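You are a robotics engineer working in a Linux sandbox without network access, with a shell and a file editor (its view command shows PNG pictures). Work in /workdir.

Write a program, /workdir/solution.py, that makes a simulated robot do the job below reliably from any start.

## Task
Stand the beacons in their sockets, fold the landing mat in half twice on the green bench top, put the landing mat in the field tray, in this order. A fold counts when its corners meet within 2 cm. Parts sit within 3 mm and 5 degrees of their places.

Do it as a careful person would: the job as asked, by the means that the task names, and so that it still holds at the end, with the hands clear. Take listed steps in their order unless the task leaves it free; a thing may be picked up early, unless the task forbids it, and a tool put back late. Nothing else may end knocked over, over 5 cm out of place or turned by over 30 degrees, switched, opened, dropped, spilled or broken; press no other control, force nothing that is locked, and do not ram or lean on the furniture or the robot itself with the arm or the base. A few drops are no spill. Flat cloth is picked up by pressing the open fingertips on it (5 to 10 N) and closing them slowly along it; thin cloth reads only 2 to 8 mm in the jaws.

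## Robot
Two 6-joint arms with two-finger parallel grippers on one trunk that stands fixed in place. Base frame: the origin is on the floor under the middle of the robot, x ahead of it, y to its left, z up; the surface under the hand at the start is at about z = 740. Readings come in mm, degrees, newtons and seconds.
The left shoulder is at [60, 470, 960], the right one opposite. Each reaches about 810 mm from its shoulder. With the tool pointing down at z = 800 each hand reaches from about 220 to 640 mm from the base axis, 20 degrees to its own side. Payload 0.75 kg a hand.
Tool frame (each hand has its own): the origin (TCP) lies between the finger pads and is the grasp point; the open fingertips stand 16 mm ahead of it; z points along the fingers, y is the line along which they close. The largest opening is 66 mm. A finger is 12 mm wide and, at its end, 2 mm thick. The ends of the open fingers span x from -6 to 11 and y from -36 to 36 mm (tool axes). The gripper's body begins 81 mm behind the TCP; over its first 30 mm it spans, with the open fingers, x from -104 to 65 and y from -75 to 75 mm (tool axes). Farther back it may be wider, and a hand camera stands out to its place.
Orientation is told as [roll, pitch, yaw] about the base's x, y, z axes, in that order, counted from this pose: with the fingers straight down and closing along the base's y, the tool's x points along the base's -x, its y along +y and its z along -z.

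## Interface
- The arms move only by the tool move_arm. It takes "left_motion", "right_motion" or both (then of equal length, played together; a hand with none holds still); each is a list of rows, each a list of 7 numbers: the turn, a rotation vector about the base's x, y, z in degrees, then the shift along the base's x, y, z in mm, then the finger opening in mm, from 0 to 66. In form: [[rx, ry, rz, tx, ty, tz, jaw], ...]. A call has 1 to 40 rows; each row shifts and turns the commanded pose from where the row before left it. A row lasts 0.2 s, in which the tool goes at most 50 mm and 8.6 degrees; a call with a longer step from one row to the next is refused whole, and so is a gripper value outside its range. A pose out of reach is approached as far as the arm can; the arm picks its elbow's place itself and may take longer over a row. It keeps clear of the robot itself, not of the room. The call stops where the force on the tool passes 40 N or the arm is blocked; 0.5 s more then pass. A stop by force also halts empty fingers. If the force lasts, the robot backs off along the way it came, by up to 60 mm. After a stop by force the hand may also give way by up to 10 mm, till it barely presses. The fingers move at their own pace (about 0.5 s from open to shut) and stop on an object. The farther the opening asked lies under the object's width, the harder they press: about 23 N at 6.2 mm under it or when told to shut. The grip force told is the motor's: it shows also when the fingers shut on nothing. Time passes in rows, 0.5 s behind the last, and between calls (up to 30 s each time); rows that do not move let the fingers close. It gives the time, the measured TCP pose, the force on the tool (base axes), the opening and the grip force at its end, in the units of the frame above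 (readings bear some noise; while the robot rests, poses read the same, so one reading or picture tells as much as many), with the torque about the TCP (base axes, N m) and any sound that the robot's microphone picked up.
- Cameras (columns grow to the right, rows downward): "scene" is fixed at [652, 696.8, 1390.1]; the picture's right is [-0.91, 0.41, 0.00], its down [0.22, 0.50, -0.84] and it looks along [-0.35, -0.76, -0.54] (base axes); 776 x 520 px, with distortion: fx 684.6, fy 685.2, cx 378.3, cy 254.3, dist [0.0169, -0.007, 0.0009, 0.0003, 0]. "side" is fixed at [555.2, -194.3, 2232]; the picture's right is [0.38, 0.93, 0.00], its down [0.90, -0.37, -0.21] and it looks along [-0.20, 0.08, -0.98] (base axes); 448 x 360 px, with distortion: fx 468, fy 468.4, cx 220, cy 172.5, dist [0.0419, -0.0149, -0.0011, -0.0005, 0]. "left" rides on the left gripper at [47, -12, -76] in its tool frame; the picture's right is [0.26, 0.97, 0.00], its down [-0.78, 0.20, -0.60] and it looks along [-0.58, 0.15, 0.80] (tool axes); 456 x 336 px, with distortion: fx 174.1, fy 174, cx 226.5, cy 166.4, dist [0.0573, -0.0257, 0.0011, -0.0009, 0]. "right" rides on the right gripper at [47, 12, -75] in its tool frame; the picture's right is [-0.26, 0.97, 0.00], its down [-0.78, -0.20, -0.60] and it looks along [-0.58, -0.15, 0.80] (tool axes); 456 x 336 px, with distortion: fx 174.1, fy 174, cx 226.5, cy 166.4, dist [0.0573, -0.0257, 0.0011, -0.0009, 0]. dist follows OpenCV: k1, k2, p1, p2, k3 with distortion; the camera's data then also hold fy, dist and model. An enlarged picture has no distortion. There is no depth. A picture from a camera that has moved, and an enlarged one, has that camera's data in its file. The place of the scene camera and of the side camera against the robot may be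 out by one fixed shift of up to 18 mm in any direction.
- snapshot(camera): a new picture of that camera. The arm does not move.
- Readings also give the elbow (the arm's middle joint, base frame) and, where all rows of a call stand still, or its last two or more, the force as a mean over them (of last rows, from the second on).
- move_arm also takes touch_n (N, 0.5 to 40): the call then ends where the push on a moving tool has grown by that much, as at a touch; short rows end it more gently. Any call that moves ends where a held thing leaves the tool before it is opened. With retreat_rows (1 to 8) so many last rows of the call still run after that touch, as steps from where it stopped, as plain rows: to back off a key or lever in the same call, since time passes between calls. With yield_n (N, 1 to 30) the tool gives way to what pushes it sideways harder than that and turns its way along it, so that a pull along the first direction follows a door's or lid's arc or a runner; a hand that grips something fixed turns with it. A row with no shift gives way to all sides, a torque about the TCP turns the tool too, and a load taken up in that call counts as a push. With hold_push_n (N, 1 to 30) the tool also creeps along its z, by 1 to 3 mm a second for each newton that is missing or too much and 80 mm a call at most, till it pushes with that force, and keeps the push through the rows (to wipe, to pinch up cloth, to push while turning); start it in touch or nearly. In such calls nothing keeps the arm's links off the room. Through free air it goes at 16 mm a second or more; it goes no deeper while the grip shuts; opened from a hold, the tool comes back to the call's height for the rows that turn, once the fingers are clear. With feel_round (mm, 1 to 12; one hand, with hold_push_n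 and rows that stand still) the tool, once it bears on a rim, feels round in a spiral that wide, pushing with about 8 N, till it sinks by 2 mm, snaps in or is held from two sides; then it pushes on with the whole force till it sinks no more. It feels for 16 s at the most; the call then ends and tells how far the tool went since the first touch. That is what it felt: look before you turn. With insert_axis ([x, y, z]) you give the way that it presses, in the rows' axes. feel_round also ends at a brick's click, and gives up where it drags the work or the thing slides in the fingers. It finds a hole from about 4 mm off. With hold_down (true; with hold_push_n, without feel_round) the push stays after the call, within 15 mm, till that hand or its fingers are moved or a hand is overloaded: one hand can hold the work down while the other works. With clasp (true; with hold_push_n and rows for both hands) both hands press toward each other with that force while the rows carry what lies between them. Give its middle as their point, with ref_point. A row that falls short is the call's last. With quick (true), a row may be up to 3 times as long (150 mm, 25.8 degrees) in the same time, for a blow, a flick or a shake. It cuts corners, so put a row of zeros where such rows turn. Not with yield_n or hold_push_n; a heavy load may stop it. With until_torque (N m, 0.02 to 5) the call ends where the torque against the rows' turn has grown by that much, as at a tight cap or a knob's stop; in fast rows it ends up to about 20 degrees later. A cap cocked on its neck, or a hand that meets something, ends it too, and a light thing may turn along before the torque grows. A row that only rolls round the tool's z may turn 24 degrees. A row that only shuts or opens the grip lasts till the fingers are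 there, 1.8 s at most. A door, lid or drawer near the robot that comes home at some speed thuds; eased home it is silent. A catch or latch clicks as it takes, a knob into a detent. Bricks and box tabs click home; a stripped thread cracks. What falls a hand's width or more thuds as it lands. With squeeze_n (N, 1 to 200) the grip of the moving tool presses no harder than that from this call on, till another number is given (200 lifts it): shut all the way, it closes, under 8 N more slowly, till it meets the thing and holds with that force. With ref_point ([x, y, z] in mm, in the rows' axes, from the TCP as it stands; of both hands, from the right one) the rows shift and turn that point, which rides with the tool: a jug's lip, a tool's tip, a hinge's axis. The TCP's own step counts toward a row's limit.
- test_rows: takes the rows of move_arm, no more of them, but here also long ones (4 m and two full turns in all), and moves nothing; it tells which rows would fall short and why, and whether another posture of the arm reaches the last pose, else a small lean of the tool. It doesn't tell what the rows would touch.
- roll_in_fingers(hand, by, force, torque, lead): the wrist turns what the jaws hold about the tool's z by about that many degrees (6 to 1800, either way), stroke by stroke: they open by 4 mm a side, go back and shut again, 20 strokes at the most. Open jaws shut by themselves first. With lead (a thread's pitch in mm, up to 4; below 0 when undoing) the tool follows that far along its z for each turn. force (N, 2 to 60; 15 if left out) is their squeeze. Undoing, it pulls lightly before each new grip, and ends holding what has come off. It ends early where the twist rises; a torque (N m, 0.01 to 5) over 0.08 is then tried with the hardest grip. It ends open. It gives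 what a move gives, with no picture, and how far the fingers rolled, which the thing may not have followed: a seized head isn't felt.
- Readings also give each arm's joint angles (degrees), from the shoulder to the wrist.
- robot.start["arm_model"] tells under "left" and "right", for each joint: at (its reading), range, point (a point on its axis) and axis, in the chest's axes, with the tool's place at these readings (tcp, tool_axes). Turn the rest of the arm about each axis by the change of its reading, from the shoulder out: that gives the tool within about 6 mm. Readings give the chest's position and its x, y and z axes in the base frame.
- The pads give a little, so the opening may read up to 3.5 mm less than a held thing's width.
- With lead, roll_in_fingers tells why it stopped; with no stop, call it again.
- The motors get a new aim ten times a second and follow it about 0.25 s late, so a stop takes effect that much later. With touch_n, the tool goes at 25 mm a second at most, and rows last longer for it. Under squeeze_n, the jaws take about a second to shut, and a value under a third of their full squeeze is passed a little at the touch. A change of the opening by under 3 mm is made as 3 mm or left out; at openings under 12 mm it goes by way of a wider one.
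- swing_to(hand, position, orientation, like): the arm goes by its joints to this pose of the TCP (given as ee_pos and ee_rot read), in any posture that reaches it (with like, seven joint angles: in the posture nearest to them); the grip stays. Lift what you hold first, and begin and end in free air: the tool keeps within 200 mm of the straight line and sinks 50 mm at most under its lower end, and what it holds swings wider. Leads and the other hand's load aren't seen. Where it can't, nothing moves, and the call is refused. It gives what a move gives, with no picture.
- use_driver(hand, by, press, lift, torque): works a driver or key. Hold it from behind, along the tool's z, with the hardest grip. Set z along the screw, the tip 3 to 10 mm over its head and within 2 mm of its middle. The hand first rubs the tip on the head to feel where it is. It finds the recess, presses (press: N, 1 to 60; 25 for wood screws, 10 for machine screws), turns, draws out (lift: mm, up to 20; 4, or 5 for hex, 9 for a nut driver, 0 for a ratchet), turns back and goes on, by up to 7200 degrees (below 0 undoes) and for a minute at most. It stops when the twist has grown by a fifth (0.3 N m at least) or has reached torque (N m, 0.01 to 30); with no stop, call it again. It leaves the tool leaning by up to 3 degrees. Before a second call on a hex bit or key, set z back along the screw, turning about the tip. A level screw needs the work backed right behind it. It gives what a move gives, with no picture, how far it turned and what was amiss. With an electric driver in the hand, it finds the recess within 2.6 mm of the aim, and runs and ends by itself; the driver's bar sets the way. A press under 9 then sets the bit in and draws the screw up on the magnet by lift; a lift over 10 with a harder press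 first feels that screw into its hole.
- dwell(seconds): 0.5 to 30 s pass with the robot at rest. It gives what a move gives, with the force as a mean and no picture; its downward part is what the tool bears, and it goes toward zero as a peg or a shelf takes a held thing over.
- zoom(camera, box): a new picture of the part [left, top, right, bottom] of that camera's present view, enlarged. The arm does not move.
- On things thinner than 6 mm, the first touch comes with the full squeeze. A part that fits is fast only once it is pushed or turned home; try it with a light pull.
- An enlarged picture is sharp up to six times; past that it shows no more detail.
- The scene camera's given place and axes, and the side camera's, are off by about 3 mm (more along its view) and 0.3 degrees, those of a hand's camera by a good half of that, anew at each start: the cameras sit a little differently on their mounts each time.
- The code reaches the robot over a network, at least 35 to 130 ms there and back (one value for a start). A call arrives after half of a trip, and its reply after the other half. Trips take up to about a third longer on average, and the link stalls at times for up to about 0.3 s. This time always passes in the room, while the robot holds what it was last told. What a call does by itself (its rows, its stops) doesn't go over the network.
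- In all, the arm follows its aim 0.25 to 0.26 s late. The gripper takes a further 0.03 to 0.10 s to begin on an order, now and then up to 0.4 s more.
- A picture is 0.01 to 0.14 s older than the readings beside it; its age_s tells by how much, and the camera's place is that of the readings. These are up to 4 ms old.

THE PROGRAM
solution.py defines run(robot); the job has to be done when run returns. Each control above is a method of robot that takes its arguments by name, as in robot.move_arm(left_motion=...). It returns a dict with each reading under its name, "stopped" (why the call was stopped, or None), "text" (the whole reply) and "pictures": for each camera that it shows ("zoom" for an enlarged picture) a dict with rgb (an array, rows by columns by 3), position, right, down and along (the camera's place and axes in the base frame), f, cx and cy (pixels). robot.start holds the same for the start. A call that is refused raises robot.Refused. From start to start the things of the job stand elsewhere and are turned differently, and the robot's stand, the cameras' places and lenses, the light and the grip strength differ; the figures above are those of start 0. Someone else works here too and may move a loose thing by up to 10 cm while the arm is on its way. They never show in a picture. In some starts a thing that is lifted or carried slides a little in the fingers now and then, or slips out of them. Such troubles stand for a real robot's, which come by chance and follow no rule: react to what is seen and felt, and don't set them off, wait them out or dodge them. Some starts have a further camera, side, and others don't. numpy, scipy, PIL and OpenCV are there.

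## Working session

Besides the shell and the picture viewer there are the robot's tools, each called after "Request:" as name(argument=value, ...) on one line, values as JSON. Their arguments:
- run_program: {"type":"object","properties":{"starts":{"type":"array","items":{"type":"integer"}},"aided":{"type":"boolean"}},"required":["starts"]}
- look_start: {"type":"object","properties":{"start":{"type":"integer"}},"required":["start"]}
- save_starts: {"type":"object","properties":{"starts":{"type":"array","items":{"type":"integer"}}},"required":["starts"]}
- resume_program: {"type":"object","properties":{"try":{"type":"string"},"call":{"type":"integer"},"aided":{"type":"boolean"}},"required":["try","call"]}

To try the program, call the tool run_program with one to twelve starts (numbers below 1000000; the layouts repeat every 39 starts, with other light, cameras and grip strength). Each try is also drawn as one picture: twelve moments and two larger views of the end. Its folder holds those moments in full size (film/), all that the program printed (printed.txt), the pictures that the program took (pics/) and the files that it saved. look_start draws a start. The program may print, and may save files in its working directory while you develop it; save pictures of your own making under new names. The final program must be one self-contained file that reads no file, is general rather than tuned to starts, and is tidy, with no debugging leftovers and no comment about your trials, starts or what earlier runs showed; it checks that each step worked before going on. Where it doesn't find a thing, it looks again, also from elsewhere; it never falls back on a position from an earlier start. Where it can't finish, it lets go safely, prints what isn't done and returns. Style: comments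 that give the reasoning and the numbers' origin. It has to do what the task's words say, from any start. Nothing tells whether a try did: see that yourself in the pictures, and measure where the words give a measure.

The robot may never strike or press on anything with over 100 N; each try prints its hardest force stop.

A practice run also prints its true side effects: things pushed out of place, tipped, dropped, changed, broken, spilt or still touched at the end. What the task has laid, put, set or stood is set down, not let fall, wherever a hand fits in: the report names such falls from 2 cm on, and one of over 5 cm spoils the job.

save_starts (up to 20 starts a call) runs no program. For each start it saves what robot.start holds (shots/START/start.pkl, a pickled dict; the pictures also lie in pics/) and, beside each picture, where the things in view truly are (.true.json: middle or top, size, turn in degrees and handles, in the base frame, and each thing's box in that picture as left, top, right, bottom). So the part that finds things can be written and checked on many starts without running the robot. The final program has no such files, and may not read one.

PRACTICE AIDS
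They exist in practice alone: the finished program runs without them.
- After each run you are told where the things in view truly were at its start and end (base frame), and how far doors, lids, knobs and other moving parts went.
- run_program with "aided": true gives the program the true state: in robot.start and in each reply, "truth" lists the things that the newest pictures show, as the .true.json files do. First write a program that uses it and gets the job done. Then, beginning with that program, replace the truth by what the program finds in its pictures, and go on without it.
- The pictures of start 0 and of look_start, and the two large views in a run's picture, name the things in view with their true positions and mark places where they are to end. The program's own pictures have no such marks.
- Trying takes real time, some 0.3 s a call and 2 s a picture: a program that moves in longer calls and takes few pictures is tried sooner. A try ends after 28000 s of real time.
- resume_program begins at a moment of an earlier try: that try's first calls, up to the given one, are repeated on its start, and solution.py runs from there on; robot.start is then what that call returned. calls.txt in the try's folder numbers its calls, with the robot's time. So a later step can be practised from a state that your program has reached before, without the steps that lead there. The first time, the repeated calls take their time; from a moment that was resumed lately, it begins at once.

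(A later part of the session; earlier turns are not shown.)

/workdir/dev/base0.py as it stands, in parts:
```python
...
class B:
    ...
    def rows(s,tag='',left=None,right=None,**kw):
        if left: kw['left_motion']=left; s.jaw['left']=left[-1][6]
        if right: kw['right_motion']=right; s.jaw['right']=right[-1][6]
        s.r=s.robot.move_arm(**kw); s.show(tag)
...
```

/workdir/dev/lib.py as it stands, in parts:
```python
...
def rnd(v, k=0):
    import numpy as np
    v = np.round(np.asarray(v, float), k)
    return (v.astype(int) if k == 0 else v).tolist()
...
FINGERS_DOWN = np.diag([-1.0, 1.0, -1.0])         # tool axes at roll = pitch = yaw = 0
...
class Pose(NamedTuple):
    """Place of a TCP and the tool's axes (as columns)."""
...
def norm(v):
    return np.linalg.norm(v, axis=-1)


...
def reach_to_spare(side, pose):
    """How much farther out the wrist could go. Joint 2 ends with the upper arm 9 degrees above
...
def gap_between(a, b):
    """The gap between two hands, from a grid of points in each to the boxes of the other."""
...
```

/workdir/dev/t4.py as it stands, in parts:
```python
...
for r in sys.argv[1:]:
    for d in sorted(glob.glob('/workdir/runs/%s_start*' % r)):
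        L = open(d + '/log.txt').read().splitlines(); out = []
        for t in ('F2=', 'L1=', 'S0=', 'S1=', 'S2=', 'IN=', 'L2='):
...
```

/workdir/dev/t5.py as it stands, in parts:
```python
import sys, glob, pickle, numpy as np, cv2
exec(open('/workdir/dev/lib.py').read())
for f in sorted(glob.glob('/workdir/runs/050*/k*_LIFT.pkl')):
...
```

```bash
cd /workdir; for x in "042_start20 249 254" "042_start20 288 293" "044_start6 220 227" "044_start16 308 313"; do set -- $x; echo == $1; awk -v a=$2 -v b=$3 '$2 ~ /^t=/ && $1>=a && $1<=b' runs/$1/log.txt | sed 's/the force on the tool passed its//' | cut -c1-215; grep "^F2 holds" runs/$1/log.txt; done; cat > dev/t6.py <<'EOF'
import sys, glob, re, numpy as np
exec(open('/workdir/dev/lib.py').read())
def P(p,e): return Pose(np.array(p,float), Rotation.from_euler('xyz',e,degrees=True).as_matrix()@FINGERS_DOWN)
for r in ('042','043','044','045','050'):
    for d in sorted(glob.glob('/workdir/runs/%s_start*' % r)):
        on = False; rows = []; stops = 0
        for l in open(d + '/log.txt'):
            if l.startswith('DRAWN'): on = True
            if l.startswith('BEFORE2'): break
            m = re.match(r' \d+ t=\d+ l (\[.*?\]) (\[.*?\]) F(\[.*?\]).*\| r (\[.*?\]) (\[.*?\]) F(\[.*?\])', l)
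            if m:
                g = [np.array(eval(x)) for x in m.groups()]; a, b = P(g[0], g[1]), P(g[3], g[4]); ta, tb = a.p + 16 * a.R[:, 2], b.p + 16 * b.R[:, 2]
                row = (gap_between(a, b), norm(ta - tb), g[2][0], g[5][0], reach_to_spare('right', b), g[4][0])
                if on: rows.append(row); stops += 'passed' in l
                else: last = row
        if rows: rows = np.array(rows); print(d[14:].replace('_start', '/'), 'STOPS' * (stops > 0), 'gap', rnd(rows[:, 0]), 'apart', rnd(last[1]), rnd(rows[:, 1]), 'rFx', rnd(rows[:, 3]), 'roll', rnd(rows[:, 5].max()))
EOF
python3 dev/t6.py
```

```text
== 042_start20
 252 t=241 l [341.2,-31.4,849.9] [-1.2,-25.0,-12.9] F[3,-30,6] o1.9 g20 | r [461.9,-54.6,867.9] [4.3,0.2,-13.0] F[-8,-15,-1] o1.9 g20  stopped in row 10 (left hand):  limit at 46 N (the readings are from after the 
 253 t=242 l [341.3,-31.5,849.9] [-1.2,-25.1,-13.0] F[0,5,-3] o1.9 g20 | r [462.0,-54.6,867.9] [4.3,0.2,-13.0] F[-8,-5,-3] o1.9 g20  stopped in row 1 (left hand):  limit at 45 N (the readings are from after the  
 254 t=243 l [346.7,-27.0,848.7] [0.5,-27.2,-12.8] F[4,-9,-1] o1.9 g20 | r [462.5,-48.5,863.3] [4.3,0.3,-13.0] F[-12,-12,-2] o1.9 g20   
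F2 holds [[322, -63], [441, -80]] [28, 0] gap 20 spare [69, 36] stand 38
== 042_start20
 288 t=273 r [397.3,-66.8,768.0] [0.3,0.4,-3.2] F[-1,-2,-5] o2.2 g20   
 289 t=274 r [401.6,-62.4,778.2] [1.8,-0.7,-2.6] F[5,7,-3] o2.2 g20   
 291 t=276 r [401.9,-72.6,779.8] [1.2,-0.5,-2.5] F[-5,-20,-6] o2.2 g20  stopped in row 4 (right hand):  limit at 79 N (the readings are from after the 
 292 t=276 r [401.5,-73.3,779.1] [1.2,-0.4,-2.6] F[0,-1,-1] o2.2 g20  stopped in row 3 (right hand):  limit at 45 N (the readings are from after the 
 293 t=280 r [399.9,-286.2,779.6] [0.0,1.3,-0.1] F[7,5,-3] o2.2 g20   
F2 holds [[322, -63], [441, -80]] [28, 0] gap 20 spare [69, 36] stand 38
== 044_start6
 223 t=241 l [333.2,-133.9,895.4] [-21.8,-19.1,-4.5] F[-7,14,0] o1.9 g19 | r [458.7,-154.7,884.0] [2.1,20.3,-10.0] F[12,9,0] o2.2 g18  stopped in row 6 (right hand):  limit at 43 N (the readings are from after the 
 224 t=242 l [332.3,-134.7,889.5] [-21.9,-19.0,-4.5] F[5,-12,1] o1.9 g19 | r [456.6,-157.6,878.7] [1.4,20.6,-10.4] F[-4,-3,-1] o2.2 g19  stopped in row 1 (right hand):  limit at 63 N (the readings are from after the
 225 t=243 l [343.9,-101.6,879.9] [-13.0,-17.6,-6.9] F[3,-4,0] o1.9 g19 | r [466.9,-134.1,887.8] [5.8,20.1,-9.2] F[8,6,2] o2.2 g19  stopped in row 4 (right hand):  limit at 78 N (the readings are from after the 
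 227 t=245 l [351.5,-29.3,805.8] [-1.1,-14.8,-10.3] F[7,-14,-3] o1.9 g19 | r [478.8,-60.4,817.0] [29.7,22.4,0.3] F[-14,-8,2] o2.2 g19   
F2 holds [[309, -99], [430, -115]] [16, -20] gap 22 spare [21, 21] stand 41
== 044_start16
 308 t=325 r [390.5,-79.3,767.8] [0.5,0.3,5.9] F[1,2,-5] o1.9 g18   
 309 t=326 r [393.2,-75.9,775.0] [1.2,-0.3,6.0] F[-1,0,-5] o1.9 g18   
 311 t=327 r [401.1,-147.5,787.8] [1.0,-0.4,6.0] F[-6,-13,-1] o1.9 g18  stopped in row 7 (right hand):  limit at 59 N (the readings are from after the 
 312 t=329 r [400.3,-164.1,782.9] [0.5,0.3,6.3] F[-7,-6,2] o1.9 g18  stopped in row 4 (right hand):  limit at 40 N (the readings are from after the 
 313 t=330 r [404.6,-238.6,787.5] [-0.4,1.0,5.5] F[8,5,-5] o1.9 g18   
F2 holds [[326, -120], [443, -134]] [40, 0] gap 43 spare [9, 74] stand 28
042/1  gap [11, 14, 14, 18, 22] apart 111 [119, 111, 111, 111, 111] rFx [-11, -12, 0, -3, 5] roll 25
042/11  gap [14, 23, 12, 6, 7] apart 118 [116, 111, 113, 115, 113] rFx [-10, -8, -5, -1, 1] roll 12
042/14  gap [18, 29, 15, 11, 12] apart 108 [111, 109, 104, 107, 106] rFx [-11, 0, -11, 3, -3] roll 25
042/16  gap [18, 30, 32, 27, 32] apart 113 [116, 113, 112, 110, 109] rFx [-9, -8, -10, -9, -9] roll 1
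042/17  gap [24, 29, 52, 32, 34] apart 117 [121, 115, 112, 116, 116] rFx [-14, 0, -13, 3, 3] roll 32
042/19  gap [20, 55, 44, 36, 41, 40] apart 123 [124, 119, 114, 121, 114, 113] rFx [-13, 3, -11, 2, 10, 11] roll 8
042/20 STOPS gap [0, 0, 2, 28, 7, 9, 13, 12] apart 111 [117, 117, 111, 110, 110, 107, 109, 107] rFx [-8, -8, -12, -11, 2, -4, 8, 13] roll 15
042/24  gap [41, 59, 41, 41, 42] apart 125 [122, 119, 119, 121, 117] rFx [-7, -9, -10, 4, -9] roll 16
042/3  gap [35, 52, 62, 46, 40] apart 121 [123, 122, 118, 120, 120] rFx [-12, 0, 11, 12, -6] roll 8
042/33  gap [35, 48, 30, 29, 34] apart 111 [109, 107, 106, 106, 105] rFx [-12, -8, 2, 2, -10] roll 20
042/6  gap [5, 25, 10, 32, 35, 42] apart 103 [101, 101, 100, 106, 105, 103] rFx [-7, -7, 3, 1, -13, -9] roll 59
042/7  gap [21, 27, 33, 32, 36, 37] apart 116 [115, 114, 112, 110, 110, 111] rFx [-10, -3, 1, -10, 6, 2] roll 28
043/1  gap [28, 33, 38, 32, 36] apart 103 [104, 103, 98, 100, 99] rFx [-9, -2, -8, -11, 8] roll 23
043/14  gap [27, 43, 41, 27, 30, 32] apart 123 [125, 122, 117, 122, 116, 116] rFx [-13, 2, -12, 3, -7, -13] roll 4
043/16  gap [27, 40, 42, 50, 48, 49] apart 111 [112, 105, 106, 112, 116, 115] rFx [2, 3, 1, 4, -15, -5] roll 59
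043/17  gap [30, 48, 35, 33, 34] apart 111 [110, 111, 106, 107, 109] rFx [-14, 4, 3, -8, -13] roll 20
043/19  gap [6, 26, 9, 5, 8, 9] apart 117 [116, 113, 114, 113, 113, 114] rFx [-10, -12, 1, 3, -13, -12] roll 16
043/20  gap [26, 15, 34, 20, 16, 19] apart 118 [115, 110, 113, 109, 111, 110] rFx [-11, -8, 3, 3, 3, 3] roll 24
043/24  gap [30, 51, 46, 43, 39] apart 118 [119, 116, 115, 110, 112] rFx [-14, -11, -8, 8, -7] roll 8
043/3  gap [26, 42, 26, 22, 20] apart 124 [122, 118, 120, 115, 119] rFx [-13, -7, 2, 6, -13] roll 24
043/33  gap [28, 41, 23, 18, 23, 23] apart 99 [99, 99, 93, 97, 95, 97] rFx [-11, 2, 2, 3, -7, -13] roll 24
043/6  gap [21, 46, 24, 21, 20, 23] apart 120 [124, 121, 122, 122, 119, 119] rFx [-12, -12, 2, 2, -4, -12] roll 20
043/7  gap [28, 31, 36, 33, 29] apart 101 [104, 102, 97, 98, 100] rFx [-9, -1, 2, -6, 4] roll 28
044/1  gap [8, 17, 23, 12, 13] apart 120 [115, 112, 113, 109, 113] rFx [-11, -11, 1, -5, -1] roll 36
044/11  gap [14, 31, 20, 25, 37] apart 118 [122, 115, 118, 116, 116] rFx [1, -8, 2, 2, 2] roll 50
044/16  gap [46, 56, 42, 46, 40] apart 118 [123, 118, 121, 112, 114] rFx [-11, -10, -1, 9, -8] roll 24
044/17  gap [22, 35, 47, 33, 36] apart 110 [113, 107, 109, 107, 104] rFx [-11, -11, 3, 3, -10] roll 4
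044/19  gap [16, 47, 34, 23, 27, 32] apart 126 [128, 123, 127, 128, 120, 120] rFx [-11, -10, -11, 0, 9, 10] roll 7
044/20  gap [32, 50, 38, 37, 40] apart 120 [117, 109, 117, 114, 112] rFx [-1, -8, 2, 1, 6] roll 23
044/3  gap [8, 26, 15, 12, 14, 13] apart 119 [117, 113, 114, 115, 113, 110] rFx [-13, -4, -7, -14, 12, -4] roll 20
044/33  gap [24, 31, 16, 23] apart 87 [86, 85, 80, 83] rFx [-10, -11, -11, 6] roll 20
044/6 STOPS gap [29, 28, 18, 18, 57, 61, 63] apart 117 [117, 116, 117, 121, 117, 115, 115] rFx [12, -4, 8, -14, -8, -12, -12] roll 60
044/7  gap [34, 41, 36, 37, 40] apart 118 [116, 110, 117, 112, 113] rFx [-10, -7, 2, -8, 5] roll 24
045/195  gap [12, 25, 17, 20, 24, 24] apart 123 [122, 118, 114, 118, 117, 120] rFx [-12, -14, 0, 3, -12, -14] roll 28
045/197  gap [30, 38, 22, 23, 20] apart 114 [108, 106, 105, 104, 106] rFx [-10, -10, -4, 4, -1] roll 12
045/203  gap [26, 41, 24, 23, 29] apart 99 [101, 95, 99, 98, 94] rFx [-12, -12, 0, 3, -12] roll 16
045/205  gap [10, 33, 25, 18, 26] apart 109 [107, 102, 104, 102, 97] rFx [-12, -12, -1, 2, 9] roll 16
045/207  gap [11, 30, 15, 12] apart 112 [106, 103, 104, 102] rFx [-6, 3, -2, 3] roll 32
045/213  gap [4, 13, 10, 9] apart 113 [122, 107, 116, 113] rFx [-12, -11, 1, -3] roll 12
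045/216  gap [32, 51, 37, 44, 48] apart 117 [116, 110, 106, 107, 109] rFx [2, 2, 2, 2, -7] roll 40
045/218  gap [17, 22, 35, 28, 17] apart 114 [118, 112, 114, 110, 110] rFx [-9, -9, -11, 10, -5] roll 8
045/223  gap [0, 10, 10, 10, 11] apart 83 [82, 84, 78, 77, 77] rFx [-12, -14, -11, -3, -7] roll 1
045/224  gap [12, 5, 18, 20, 17, 19, 17] apart 119 [117, 115, 114, 114, 112, 113, 112] rFx [-9, -9, 1, 1, 0, -8, -4] roll 12
050/195  gap [15, 30, 16, 6, 16] apart 117 [119, 114, 115, 114, 112] rFx [3, -10, -8, 4, -10] roll 24
050/197  gap [20, 34, 24, 23, 28] apart 101 [106, 102, 101, 98, 96] rFx [-11, -9, 0, -4, 10] roll 20
050/199  gap [16, 30, 12, 12, 13] apart 109 [107, 104, 106, 105, 105] rFx [-9, -10, 0, 2, 1] roll 24
050/203  gap [13, 27, 25, 26, 24] apart 120 [117, 113, 117, 115, 113] rFx [-5, -12, 2, 2, 0] roll 33
050/205  gap [19, 22, 12, 13, 8] apart 105 [106, 102, 102, 102, 102] rFx [-10, -10, 1, 2, 3] roll 12
050/207 STOPS gap [0, 0, 2, 7, 9, 17, 18] apart 70 [66, 59, 65, 61, 60, 61, 60] rFx [4, -11, 3, -4, 4, 6, 2] roll 39
050/213  gap [18, 25, 16, 30, 32] apart 111 [122, 117, 113, 117, 114] rFx [-11, -12, 3, 3, 2] roll 41
050/216 STOPS gap [22, 21, 18, 18, 20, 19, 24, 28, 52] apart 121 [117, 119, 123, 123, 122, 124, 122, 120, 120] rFx [11, 5, 0, 0, 0, -10, -11, 2, -1] roll 58
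050/218  gap [0, 0, 0, 0, 0, 24, 27] apart 100 [101, 102, 104, 104, 103, 97, 95] rFx [-5, -11, -4, -1, 2, -9, -10] roll 57
050/223  gap [36, 55, 37, 36, 38] apart 117 [119, 113, 110, 112, 111] rFx [5, -13, -2, -13, 2] roll 28
050/224  gap [7, 23, 17, 18, 19] apart 119 [121, 114, 119, 118, 118] rFx [-11, -6, -6, 1, -2] roll 33
050/233  gap [1, 35, 27, 30, 34] apart 110 [104, 101, 105, 105, 103] rFx [-11, -12, 2, -11, 6] roll 36
```

```bash
cd /workdir && wc -l src/*.py && cat src/60_fold.py
```

```text
   89 src/05_dev.py
  156 src/10_geometry.py
  252 src/20_vision.py
  196 src/22_kit.py
   64 src/25_mat.py
  186 src/30_rig.py
   85 src/35_room.py
  266 src/40_beacons.py
  179 src/50_pinch.py
  345 src/60_fold.py
   78 src/70_main.py
 1896 total


# ---------------------------------------------------------------- steps 2 and 3: the mat

OPEN_EDGE = 318.0      # x of the strip's open edge: a hand that leans there clears the robot's stand
MIDLINE = 78.0         # y of the strip's middle: both hands reach its right end
DRAWN = -180.0         # y to which the left hand can draw that end
# The upper layer becomes the inner one of the second fold. It has the shorter way round there, and
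# gains some 20 mm at the free end, so its corners are laid this far (along, across) from the lower ones.
SHORT_BY = {"left": (11.0, 0.0), "right": (-1.0, -2.0)}
UNCURL = 6.0           # let go, the corners of the second fold uncurl by about this much
FIRST_JAWS = {"left": 56.0, "right": 48.0}      # the left corner lies flatter and needs more to buckle
SPINE_JAWS = 44.0      # deep enough for the inner loop of the second crease


def arc(half, *angles):
    """Points (distance to go, height) of a held edge that turns about a crease `half` away from
    its goal. 14 mm of slack keep the lower layer from being dragged."""
    return [(half - (half - 14) * way(angle)[0], (half - 14) * way(angle)[1]) for angle in angles]


class Folding:
    """Spreads the mat, folds it twice and takes it to the tray. The mat lies rumpled, with a
    corner turned over, so it is first hung up by its near edge and laid down flat."""

    def __init__(self, rig, room):
        self.rig, self.room = rig, room
        self.pincher = Pincher(rig, room)
        self.lengthwise = way(90)      # from the second crease to the corners

    def look(self, low=(150, -300), high=(800, 600)):
        self.rig.park()
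        for region in ((low, high), ((150, -800), (900, 600))):
            mat = self.room.look_at_mat(*region)
            if mat.outline is not None:
                return mat
        raise Trouble("the mat was not found")

    def move(self, poses, **options):
        """Carry the mat through a list of poses of the hands."""
        self.rig.follow({side: [pose[side] for pose in poses] for side in poses[0]}, again=2, **options)
        self.check(poses[0])

    def check(self, sides):
        if any(self.rig.opening(side) < CLOTH for side in sides):
            raise Trouble("the mat slipped out of the fingers")

    def put_down(self):
        """Lay down whatever still hangs in the fingers. Drawn toward the robot on its way down, it
        comes to lie stretched out behind the hand."""
        rig, tray = self.rig, self.room.tray
        holding = [side for side in SIDES if CLOTH < rig.opening(side) < 10]
        paths = {}
        for side in holding:
            x, y, z = rig.tips(side)
            ends = [(300 + z - BENCH, y, z), (300, y, BENCH + 15)] if z > BENCH + 170 else [(x, y, z), (x, y, BENCH + 15)]
            paths[side] = [reaching(side, np.array(end) + 20 * UP * tray.covers(end, 10), rig.pose(side).R) for end in ends]
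        if paths:
            rig.follow(paths, step=25.0)
        rig.set_jaws(dict.fromkeys(SIDES, 22))
        rig.rise(SIDES, 90, 20.0)

    def keep_at(self, step):
        """A pinch may come up empty, and the mat may slip: lay it down and start the step anew."""
        for _ in range(2):
            try:
                return step()
            except Trouble as trouble:
                print("Trying again:", trouble)
                say('TROUBLE', trouble)  #DEV
                self.put_down()
        return step()

    # ---- spreading

    @staticmethod
    def near_holds(mat):
        corners = sorted(sorted(mat.corners(), key=lambda c: c.tip[0])[:2], key=lambda c: -c.tip[1])
        return {side: Hold(c.tip, way(heading_of(c.inward) - 45 * OUTWARD[side]),
                           way(heading_of(c.inward) + 45 * OUTWARD[side]), jaws=FIRST_JAWS[side]).within_reach(side)
                for side, c in zip(SIDES, corners)}

    def slide(self, side, point, by):
        """Draw the mat over the bench by a fingertip pressed on it."""
        rig = self.rig
        point, by = at_height(point, BENCH + 1), at_height(by, 0)
        farthest = max(point, point + by, key=lambda p: norm(p - SHOULDER[side]))
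        pose = tips_at(point, reaching(side, farthest, tool_axes(heading_of(point + by / 2 - SHOULDER[side]))).R)
        rig.go({side: pose.shifted(100 * UP)}, step=48.0, jaws={side: 14})
        rig.hand_view(side, self.room.marks)
        for height in (45, 16):
            rig.go({side: pose.shifted(height * UP)})
        rig.hold_still([side], 10, hold_push_n=4, insert_axis=DOWN)
        start = rig.pose(side)
        rig.go({side: start.shifted(by)}, step=10.0, hold_push_n=4, insert_axis=DOWN)
        self.room.forget_mat()
        say('SLIDE', rnd(point), rnd(by), 'went', rnd(rig.pose(side).p - start.p), 'z', rnd(rig.tips(side)[2] - BENCH, 1))  #DEV
        rig.rise([side], 80, 30.0)

    def draw_clear(self, mat, holds, lack):
        """Draw the mat away from the robot's stand by its far side; pushing would crease it."""
        far = sorted(sorted(mat.corners(), key=lambda c: c.tip[0])[2:], key=lambda c: -c.tip[1])
        point = far[0].tip + 85 * unit(far[1].tip - far[0].tip) + 26 * unit(holds["left"].tip - far[0].tip)
        pull = unit(sum(max(lack[side], 0) * unit(point - holds[side].tip) for side in SIDES))
        self.slide("left", point, pull * (max(lack.values()) + 22) / max(pull[0], 0.3))

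    def take_near_edge(self):
        for _ in range(4):
            mat = self.look()
            holds = self.near_holds(mat)
            if gap_between(*(hold.pose() for hold in holds.values())) < 10:
                raise Trouble("the mat's near corners lie too close together")
            lack = {side: 9 - stand_clearance(hold.pose()) for side, hold in holds.items()}
            if max(lack.values()) <= 0:
                return self.pincher.take(holds)
            self.draw_clear(mat, holds, lack)
        raise Trouble("the mat lies too close to the robot")

    @staticmethod
    def abreast(span, y, x, height):
        """Both hands side by side, `span` apart, as they hold the mat's full width."""
        return {side: reaching(side, np.array([x, y + out * span / 2, BENCH + height]), tool_axes(-90 * out))
                for side, out in OUTWARD.items()}

    def carry(self, span, y, points, step):
        self.move([self.abreast(span, y, *point) for point in points], step=step)

    def spread(self, span):
        """Hang the mat up, far out, and draw it toward the robot so that it lands edge first and
        its own weight irons the far edge. Then hang it up near the robot, and brush that edge over
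        the bench the other way, since a corner that curls forward would be tucked under."""
        rig = self.rig
        self.move([{side: rig.pose(side).shifted([30, 0, 130]) for side in SIDES}], step=30.0)
        self.move([self.abreast(span - 20, 60, 420, 290), self.abreast(span - 10, 10, 490, 365),
                   self.abreast(span, 10, 590, 355)], step=30.0)
        rig.hold_still(SIDES, 5)
        self.carry(span, 10, ((487, 275), (390, 210), (290, 125)), 25.0)
        self.move([self.abreast(span, 10, 255, 240), self.abreast(span, 0, 235, 345),
                   self.abreast(span, MIDLINE, 228, 340)], step=20.0)
        self.carry(span, MIDLINE, ((520, 268),), 25.0)
        dev_state(rig, 'BRUSH')  #DEV
        self.carry(span, MIDLINE, ((520, 345), (300, 350), (228, 340)), 30.0)
        rig.hold_still(SIDES, 7)

    # ---- folding

    def fold_once(self):
        """The hanging mat is laid down away from the robot, half of it, and the held edge is then
        brought back onto the other one. This way round the pinches' pleats point forward and
        stay as they are when they are let go."""
        rig = self.rig
        holds = self.take_near_edge()
        span = MAT - sum(hold.inset for hold in holds.values()) - 3
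        self.spread(span)
        self.carry(span, MIDLINE, ((331, 260), (428, 195), (505, 135), (OPEN_EDGE + 249, 118)), 25.0)
        dev_state(rig, 'HALF', (230, -150), (420, 280))  #DEV
        targets = {side: np.array([OPEN_EDGE, MIDLINE + out * (MAT / 2 - 5)]) for side, out in OUTWARD.items()}
        tabs = {side: hold.inset + SHORT_BY[side][0] for side, hold in holds.items()}
        half = (MAT - holds["left"].bite) / 2

        def over(back, height):
            edge = targets["left"] - targets["right"]
            along, extra = unit(edge), max(0.0, norm(edge) - sum(tabs.values()) - span - 3) / 2
            points = {side: targets[side] - out * (tabs[side] + extra) * along - (back + SHORT_BY[side][1]) * left_of(along)
                      for side, out in OUTWARD.items()}
            return {side: reaching(side, at_height(points[side], BENCH + height), tool_axes(heading_of(-out * along)))
                    for side, out in OUTWARD.items()}

        # The lower corners creep as the fold rolls over, so they are looked at until the last moment.
        for points, radius in ((arc(half, 100, 80), 115), (arc(half, 50), 45),
                               ([(40, 58)], 22), ([(22, 32)], 22), ([(15, 18)], 16)):
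            self.move([over(*point) for point in points], step=22.0)
            for side, out in OUTWARD.items():
                tip = corner_near(rig.hand_view(side)[0], targets[side], np.array([-1.0, out]), radius)
                targets[side] = targets[side] if tip is None else tip
                say('AIM', side, tip is not None, rnd(targets[side]), 'nearest true', rnd(own()[3 if out > 0 else 2, :2] - targets[side]), 'upper', rnd(own()[0 if out > 0 else 1] - [*rig.tips(side)[:2], 0]))  #DEV
        self.move([over(3, 10)])
        rig.settle(over(2, 8), within=2.5, degrees=2, tries=2)
        dev_state(rig, 'BEFORE', hands=SIDES)  #DEV
        rig.set_jaws(dict.fromkeys(SIDES, 12))
        rig.rise(SIDES, 90, 20.0)

    @staticmethod
    def end_holds(pair, crease, lengthwise):
        """The strip is only 155 mm wide, so the hands stand one behind the other on its end and lean
        apart, by as little as leaves room between them. The left hand is at the end of its reach, and
        gains 2 mm for each degree that it turns away from its shoulder. The widest bite takes both layers."""
        def leaning(left, right, turned):
            across = way(heading_of(lengthwise) - 90 - turned)
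            return {"left": Hold(pair, across, left_of(across), 24.0, left, WIDE - 1, outside=2.0),
                    "right": Hold(crease, -left_of(lengthwise), lengthwise, -INSET, right, WIDE - 1, outside=2.0)}

        def margin(holds):
            poses = {side: hold.pose() for side, hold in holds.items()}
            return min(gap_between(*poses.values()) - 6, stand_clearance(poses["left"]),
                       *(reach_to_spare(*item) for item in poses.items()), 14)

        choices = itertools.product(range(16, 41, 4), range(0, -13, -4), range(0, 21, 5))
        holds = max((leaning(*angles) for angles in sorted(choices, key=lambda a: norm(np.array(a) * [1, 1, 2]))), key=margin)
        say('F2 holds', rnd([h.edge for h in holds.values()]), [h.lean for h in holds.values()], rnd([heading_of(h.along) for h in holds.values()]), 'gap', rnd(gap_between(holds["left"].pose(), holds["right"].pose())), 'spare', rnd([reach_to_spare(s, holds[s].pose()) for s in SIDES]), 'stand', rnd(stand_clearance(holds['left'].pose())))  #DEV
        if margin(holds) < -20:
            raise Trouble("the folded mat's end lies out of the hands' reach")
        return holds

    def left_behind(self, hold):
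        """Whether cloth still lies on the bench under the left hand's lifted pinch."""
        rig = self.rig
        under = rig.tips("left")[:2]
        plan = Plan([rig.hand_view("left")[0]], under - 80, under + 80)
        patch = [under + a * hold.along + b * hold.inward for a in range(-20, 31, 2) for b in range(-24, 1, 2)]
        share = plan.at(plan.masks[ORANGE], patch).mean()
        dev_state(rig, 'LIFT', hands=SIDES); d = own()[[1, 2]] - (rig.tips('left') - [0, 0, 740]); say('UNDER %.2f' % share, rnd(d))  #DEV
        return norm(d[1]) > 40 and d[1, 2] < -22  #DEV
        return share > 0.2

    def take_end(self, holds):
        """Pinch the strip's end. Returns the holds and the length that the left one has taken up."""
        rig = self.rig
        DEV['down'] = True  #DEV
        holds = self.pincher.take(holds)
        bite = holds["left"].bite
        for _ in range(2):
            rig.rise(SIDES, 48, 15.0)
            if not self.left_behind(holds["left"]):
                break
            rig.go({side: rig.pose(side).shifted((BENCH + 8 - rig.tips(side)[2]) * UP) for side in SIDES}, step=15.0)
            rig.set_jaws({"left": 14})
            hold = holds["left"]
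            hold = hold._replace(tip=rig.tips("left")[:2] - hold.inset * hold.along, inset=24.0, jaws=52.0, outside=OUTSIDE)
            say('REPINCH')  #DEV
            holds.update(self.pincher.take({"left": hold}))
            bite += hold.bite / 2
        DEV['down'] = False  #DEV
        return holds, bite

    def fold_again(self):
        """The right hand cannot reach the strip's left end, so the strip is first drawn to the right."""
        rig = self.rig
        corners = sorted((c.tip for c in self.look((200, -260), (600, 340)).corners()), key=lambda p: p[1])
        (pair, crease), (target, other) = (sorted(end, key=lambda p: p[0]) for end in (corners[:2], corners[2:]))
        self.lengthwise = lengthwise = unit(target + other - pair - crease)
        slant = heading_of(other - target)
        holds = self.end_holds(pair, crease, lengthwise)
        rig.go({side: hold.pose(130).shifted([0, 110 * OUTWARD[side], 0]) for side, hold in holds.items()}, step=48.0)
        holds, bite = self.take_end(holds)
        hold, grip, across = holds["left"], rig.tips("left")[:2], -left_of(lengthwise)
        apart = 0.985 * (rig.tips("right")[:2] - grip)

        def both(point, height):
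            return {side: reaching(side, at_height(point + apart * (side == "right"), BENCH + height),
                                   tool_axes(heading_of(holds[side].along), holds[side].lean), sideways=True) for side in SIDES}

        drawn = grip + (DRAWN - grip[1]) / lengthwise[1] * lengthwise
        self.move([both((grip + drawn) / 2, 60), both(drawn, 145)], step=20.0)
        dev_state(rig, 'DRAWN', (230, -240), (560, 140), SIDES)  #DEV
        target = target + ((drawn - target) @ lengthwise + 235) * lengthwise
        outward = lengthwise - across
        seen = (corner_near(rig.fixed_view(name, box(target - 110, target + 110)), target, outward, 75) for name in rig.fixed)
        target, radius = next(((tip, 30) for tip in seen if tip is not None), (target, 60))
        say('AIM2 fixed', radius, rnd(target), 'true', rnd(own()[[0, 3], :2] - target))  #DEV
        apart = norm(apart) * way(heading_of(across) + np.clip(wrap(slant - heading_of(across)), -8, 8))

        def over(back, height):
            return both(target + (hold.inset - 3) * across - back * lengthwise, height)

        for points in (arc((MAT - 8 - bite) / 2, 105, 80, 50), [(42, 58)], [(26, 32)]):
            self.move([over(*point) for point in points], step=22.0)
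            tip = corner_near(rig.hand_view("left")[0], target, outward, radius)
            target, radius = (target, radius) if tip is None else (tip, 20)
            say('AIM2', tip is not None, rnd(target), 'true', rnd(np.c_[own()[[0, 3], :2] - target, own()[[0, 3], 2]]), 'held', rnd(own()[[1, 2]] - (rig.tips('left') - [0, 0, 740])))  #DEV
        self.move([over(UNCURL + 3, 17)], step=18.0)
        rig.settle(over(UNCURL, 12), within=2.5, degrees=2, tries=2)
        self.check(SIDES)
        dev_state(rig, 'BEFORE2', hands=['left']); say('  rel B', rnd(own() - [*target, 0]), 'tips', rnd([rig.tips(s) - [*target, 740] for s in SIDES])); DEV['B'] = target  #DEV
        rig.set_jaws(dict.fromkeys(SIDES, 14))
        rig.go({side: rig.pose(side).shifted(-42 * unit(rig.pose(side).R[:, 2] * [0, 1, 1])) for side in SIDES}, step=15.0)
        rig.rise(SIDES, 90, 20.0)
        rig.go({side: rig.pose(side).shifted([0, 120 * OUTWARD[side], 40]) for side in SIDES}, step=48.0)

    def line_up(self, packet):
        """Cloth gives most to shear, so the corners fan out sideways far more than lengthways. The
        fingers close across them, as one would point the tip of a brush."""
        rig, tray = self.rig, self.room.tray
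        packet = self.look(packet.middle - 160, packet.middle + 160)
        out = unit(self.lengthwise + left_of(self.lengthwise))
        reach, in_tray = packet.outline @ out, tray.covers(packet.middle)
        depth, aside, to = (25, 2, 16) if in_tray else (17, 5, 14)
        depth += DEV.get('deeper', 0)  #DEV
        sideways = packet.outline[reach > reach.max() - depth - 9] @ left_of(out)
        middle = (reach.max() - depth) * out + ((sideways.min() + sideways.max()) / 2 + aside) * left_of(out)
        hold = Hold(middle, -out, left_of(out), 0.0, jaws=WIDE - 1, tilt=2.5,
                    floor=TRAY_FLOOR if in_tray else BENCH, on_edge=False).within_reach("right")
        rel = lambda: rnd(np.c_[(own()[:, :2] - middle) @ np.array([out, left_of(out)]).T, own()[:, 2]])  #DEV
        say('LINE', depth, to, 'jaws %.0f' % hold.jaws, 'lean', hold.lean, 'uv', rel())  #DEV
        self.pincher.level(self.pincher.come_down({"right": hold}))
        dev_state(rig, 'LDOWN', hands=['right']); say('  L down', rel(), 'tips', rnd((rig.tips('right')[:2] - middle) @ np.array([out, left_of(out)]).T))  #DEV
        rows = [(np.zeros(3), np.zeros(3), jaw) for jaw in (*np.arange(hold.jaws - 5, to + 3, -5), to, to, to, to)]
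        if in_tray:      # a fingertip that presses on the tray drags it along
            rig.hold_still(["right"], 5, hold_push_n=4, insert_axis=DOWN)
            rig.play({"right": [(np.zeros(3), 7 * UP, hold.jaws)]})
            rig.play({"right": rows})
        else:
            rig.play({"right": rows}, hold_push_n=4, insert_axis=DOWN)
        dev_state(rig, 'LSHUT', hands=['right']); say('  L shut', rel())  #DEV
        self.room.forget_mat()
        if not in_tray:
            rig.play({"right": [(np.zeros(3), 7 * UP, to)]})
        rig.set_jaws({"right": 26})
        rig.rise(["right"], 80, 20.0)
        rig.hand_view('right'); say('  L up', rel())  #DEV

    # ---- into the tray

    def stow(self):
        """Taken deep by its last crease, the packet is bound like a book: it trails over the bench
        and the tray's rim with its layers in place."""
        rig, room, lengthwise = self.rig, self.room, self.lengthwise
        packet = self.look((200, -620), (600, 220))
        room.look_at_tray()
        tray = room.tray
        near, far = sorted(sorted((c.tip for c in packet.corners()), key=lambda p: p @ lengthwise)[:2], key=lambda p: p[0])
        square = heading_of(lengthwise) - 90
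        along = way(square + np.clip(wrap(heading_of(far - near) - square), -10, 10))
        middle = (near + far) / 2
        middle = middle + (packet.middle - middle) @ along * along
        hold = Hold(middle, along, left_of(along), 0.0, jaws=SPINE_JAWS, tilt=1.0, outside=3.0,
                    floor=TRAY_FLOOR if tray.covers(middle) else BENCH).within_reach("right")
        DEV['down'] = True  #DEV
        self.pincher.take({"right": hold}, level=False)
        DEV['down'] = False; dev_state(rig, 'TAKEN', hands=['right']); report('S0=')  #DEV
        grip, axes = rig.tips("right")[:2], np.array([tray.ahead, left_of(tray.ahead)])
        start, end = axes @ (grip - tray.middle), -50.0      # 110 mm trail behind, and up to 55 unfold ahead
        lane, trailer, poses = np.clip(start[0], -5, 22), grip + 110 * hold.inward, []
        for left in np.linspace(start[1], end, 24)[1:]:
            point = tray.middle + np.array([np.interp(left, (130, max(start[1], 131)), (lane, start[0])), left]) @ axes
            trailer = point + 110 * unit(trailer - point)
            height = np.interp(left, (end, 20, 160, 250), (26, 62, 66, 24))      # the arm sags by 15 mm
            poses.append({"right": reaching("right", at_height(point, BENCH + height), tool_axes(heading_of(trailer - point) - 90))})
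        k = int((np.linspace(start[1], end, 24)[1:] > 200).sum())  #DEV
        if k: self.move(poses[:k], step=20.0); dev_state(rig, 'RIM'); report('S1='); poses = poses[k:]  #DEV
        self.move(poses, step=20.0)
        rig.settle({"right": poses[-1]["right"].shifted(-10 * UP)}, within=3, degrees=2)
        dev_state(rig, 'THERE'); report('S2=')  #DEV
        rig.set_jaws({"right": 22})
        rig.rise(["right"], 90, 20.0)
```

```bash
cd /workdir && cat src/70_main.py && cat build.py && cat dev/e33.py
```

```text
# ---------------------------------------------------------------- the job

class Job:
    """The steps in their order, each followed by a look at whether it worked."""

    def __init__(self, robot):
        self.rig = Rig(robot)
        self.room = Room(self.rig)
        self.beacons, self.folding = Beacons(self.rig, self.room), Folding(self.rig, self.room)

    def stand_beacons(self):
        self.room.survey()
        if 'truth' in self.rig.robot.start: self.room.look_at_tray(); set_frame(self.room, self.room.look_at_mat())  #DEV
        self.beacons.run()

    def expect(self, least, most):
        """The mat, if the share of its full size that it covers is as expected."""
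        mat = self.folding.look()
        if not least < mat.area / MAT**2 < most:
            raise Trouble("the mat covers %.2f of its full size" % (mat.area / MAT**2))
        return mat

    def fold_once(self):
        self.folding.keep_at(self.folding.fold_once)
        self.expect(0.3, 0.6)      # a half, less the pleats
        dev_state(self.rig, 'F1', (270, -140), (510, 290)); t = own(); say('FOLD1 err', rnd(t[0] - t[3]), rnd(t[1] - t[2]), 'open', opened())  #DEV

    def fold_again(self):
        self.folding.keep_at(self.folding.fold_again)
        packet = self.expect(0.1, 0.33)
        c = packet.middle; dev_state(self.rig, 'F2', c - 120, c + 120); report('F2='); say('  rel B', rnd(own() - [*DEV['B'], 0]))  #DEV
        if spread(own()) > 90: raise Trouble('lost layer')  #DEV
        self.folding.line_up(packet)
        self.rig.park(); dev_state(self.rig, 'L1', c - 120, c + 120); report('L1=')  #DEV

    def in_tray(self, mat):
        self.room.look_at_tray()
        tray = self.room.tray
        cloth = np.argwhere(mat.mask & mat.plan.masks[ORANGE])[:, ::-1] + mat.plan.low - tray.middle
        return (np.abs(cloth @ np.array([tray.ahead, left_of(tray.ahead)]).T) < TRAY_INSIDE / 2).all(1).mean() > 0.97

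    def stow(self):
        for _ in range(2):
            self.folding.keep_at(self.folding.stow)
            packet = self.folding.look((200, -750), (650, 220))
            if self.in_tray(packet):
                c = self.room.tray.middle; dev_state(self.rig, 'IN', c - 140, c + 140); report('IN=')  #DEV
                self.folding.line_up(packet)
                self.rig.park(); dev_state(self.rig, 'L2', c - 140, c + 140); report('L2=')  #DEV
                return
        raise Trouble("the mat does not lie inside the tray")

    def give_up(self):
        if self.room.tray:
            if self.rig.opening("right") < WIDE - 12 and self.rig.readings["right_finger_force"] > 8 and self.rig.opening("right") > 20:
                self.beacons.press_down(30)
                self.beacons.let_go()
            self.folding.put_down()
        self.rig.park()


def run(robot):
    job = Job(robot)
    steps = [("standing the beacons", job.stand_beacons), ("the first fold", job.fold_once),
             ("the second fold", job.fold_again), ("putting the mat in the tray", job.stow),
             ("seeing that the beacons still stand", job.beacons.run)]
    for number, (_, step) in enumerate(steps):
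        try:
            step()
        except (Trouble, robot.Refused) as trouble:
            print("Stopped, because", trouble)
            say('GAVE UP', trouble)  #DEV
            print("Not done:", "; ".join(name for name, _ in steps[number:]))
            job.give_up()
            return
    print("Done: the beacons stand, and the folded mat lies in the tray.")
#!/usr/bin/env python3
"""build.py [final] [extra files]: joins src/ into solution.py"""
import sys, glob, re
final = 'final' in sys.argv
extra = [a for a in sys.argv[1:] if a.endswith('.py')]
out = ''
for f in sorted(glob.glob('/workdir/src/*.py')):
    if final and '_dev' in f: continue
    out += open(f).read()
for f in extra: out += '\n\n' + open(f).read()
if final: out = ''.join(l for l in out.splitlines(True) if '#DEV' not in l)
dest = '/workdir/dev/lib.py' if 'lib' in sys.argv else '/workdir/solution.py'
open(dest, 'w').write(out); compile(out, dest, 'exec'); print(dest, len(out.splitlines()), 'lines')
_run = run
def run(robot):
    DEV['quiet'] = True
    _run(robot)
```

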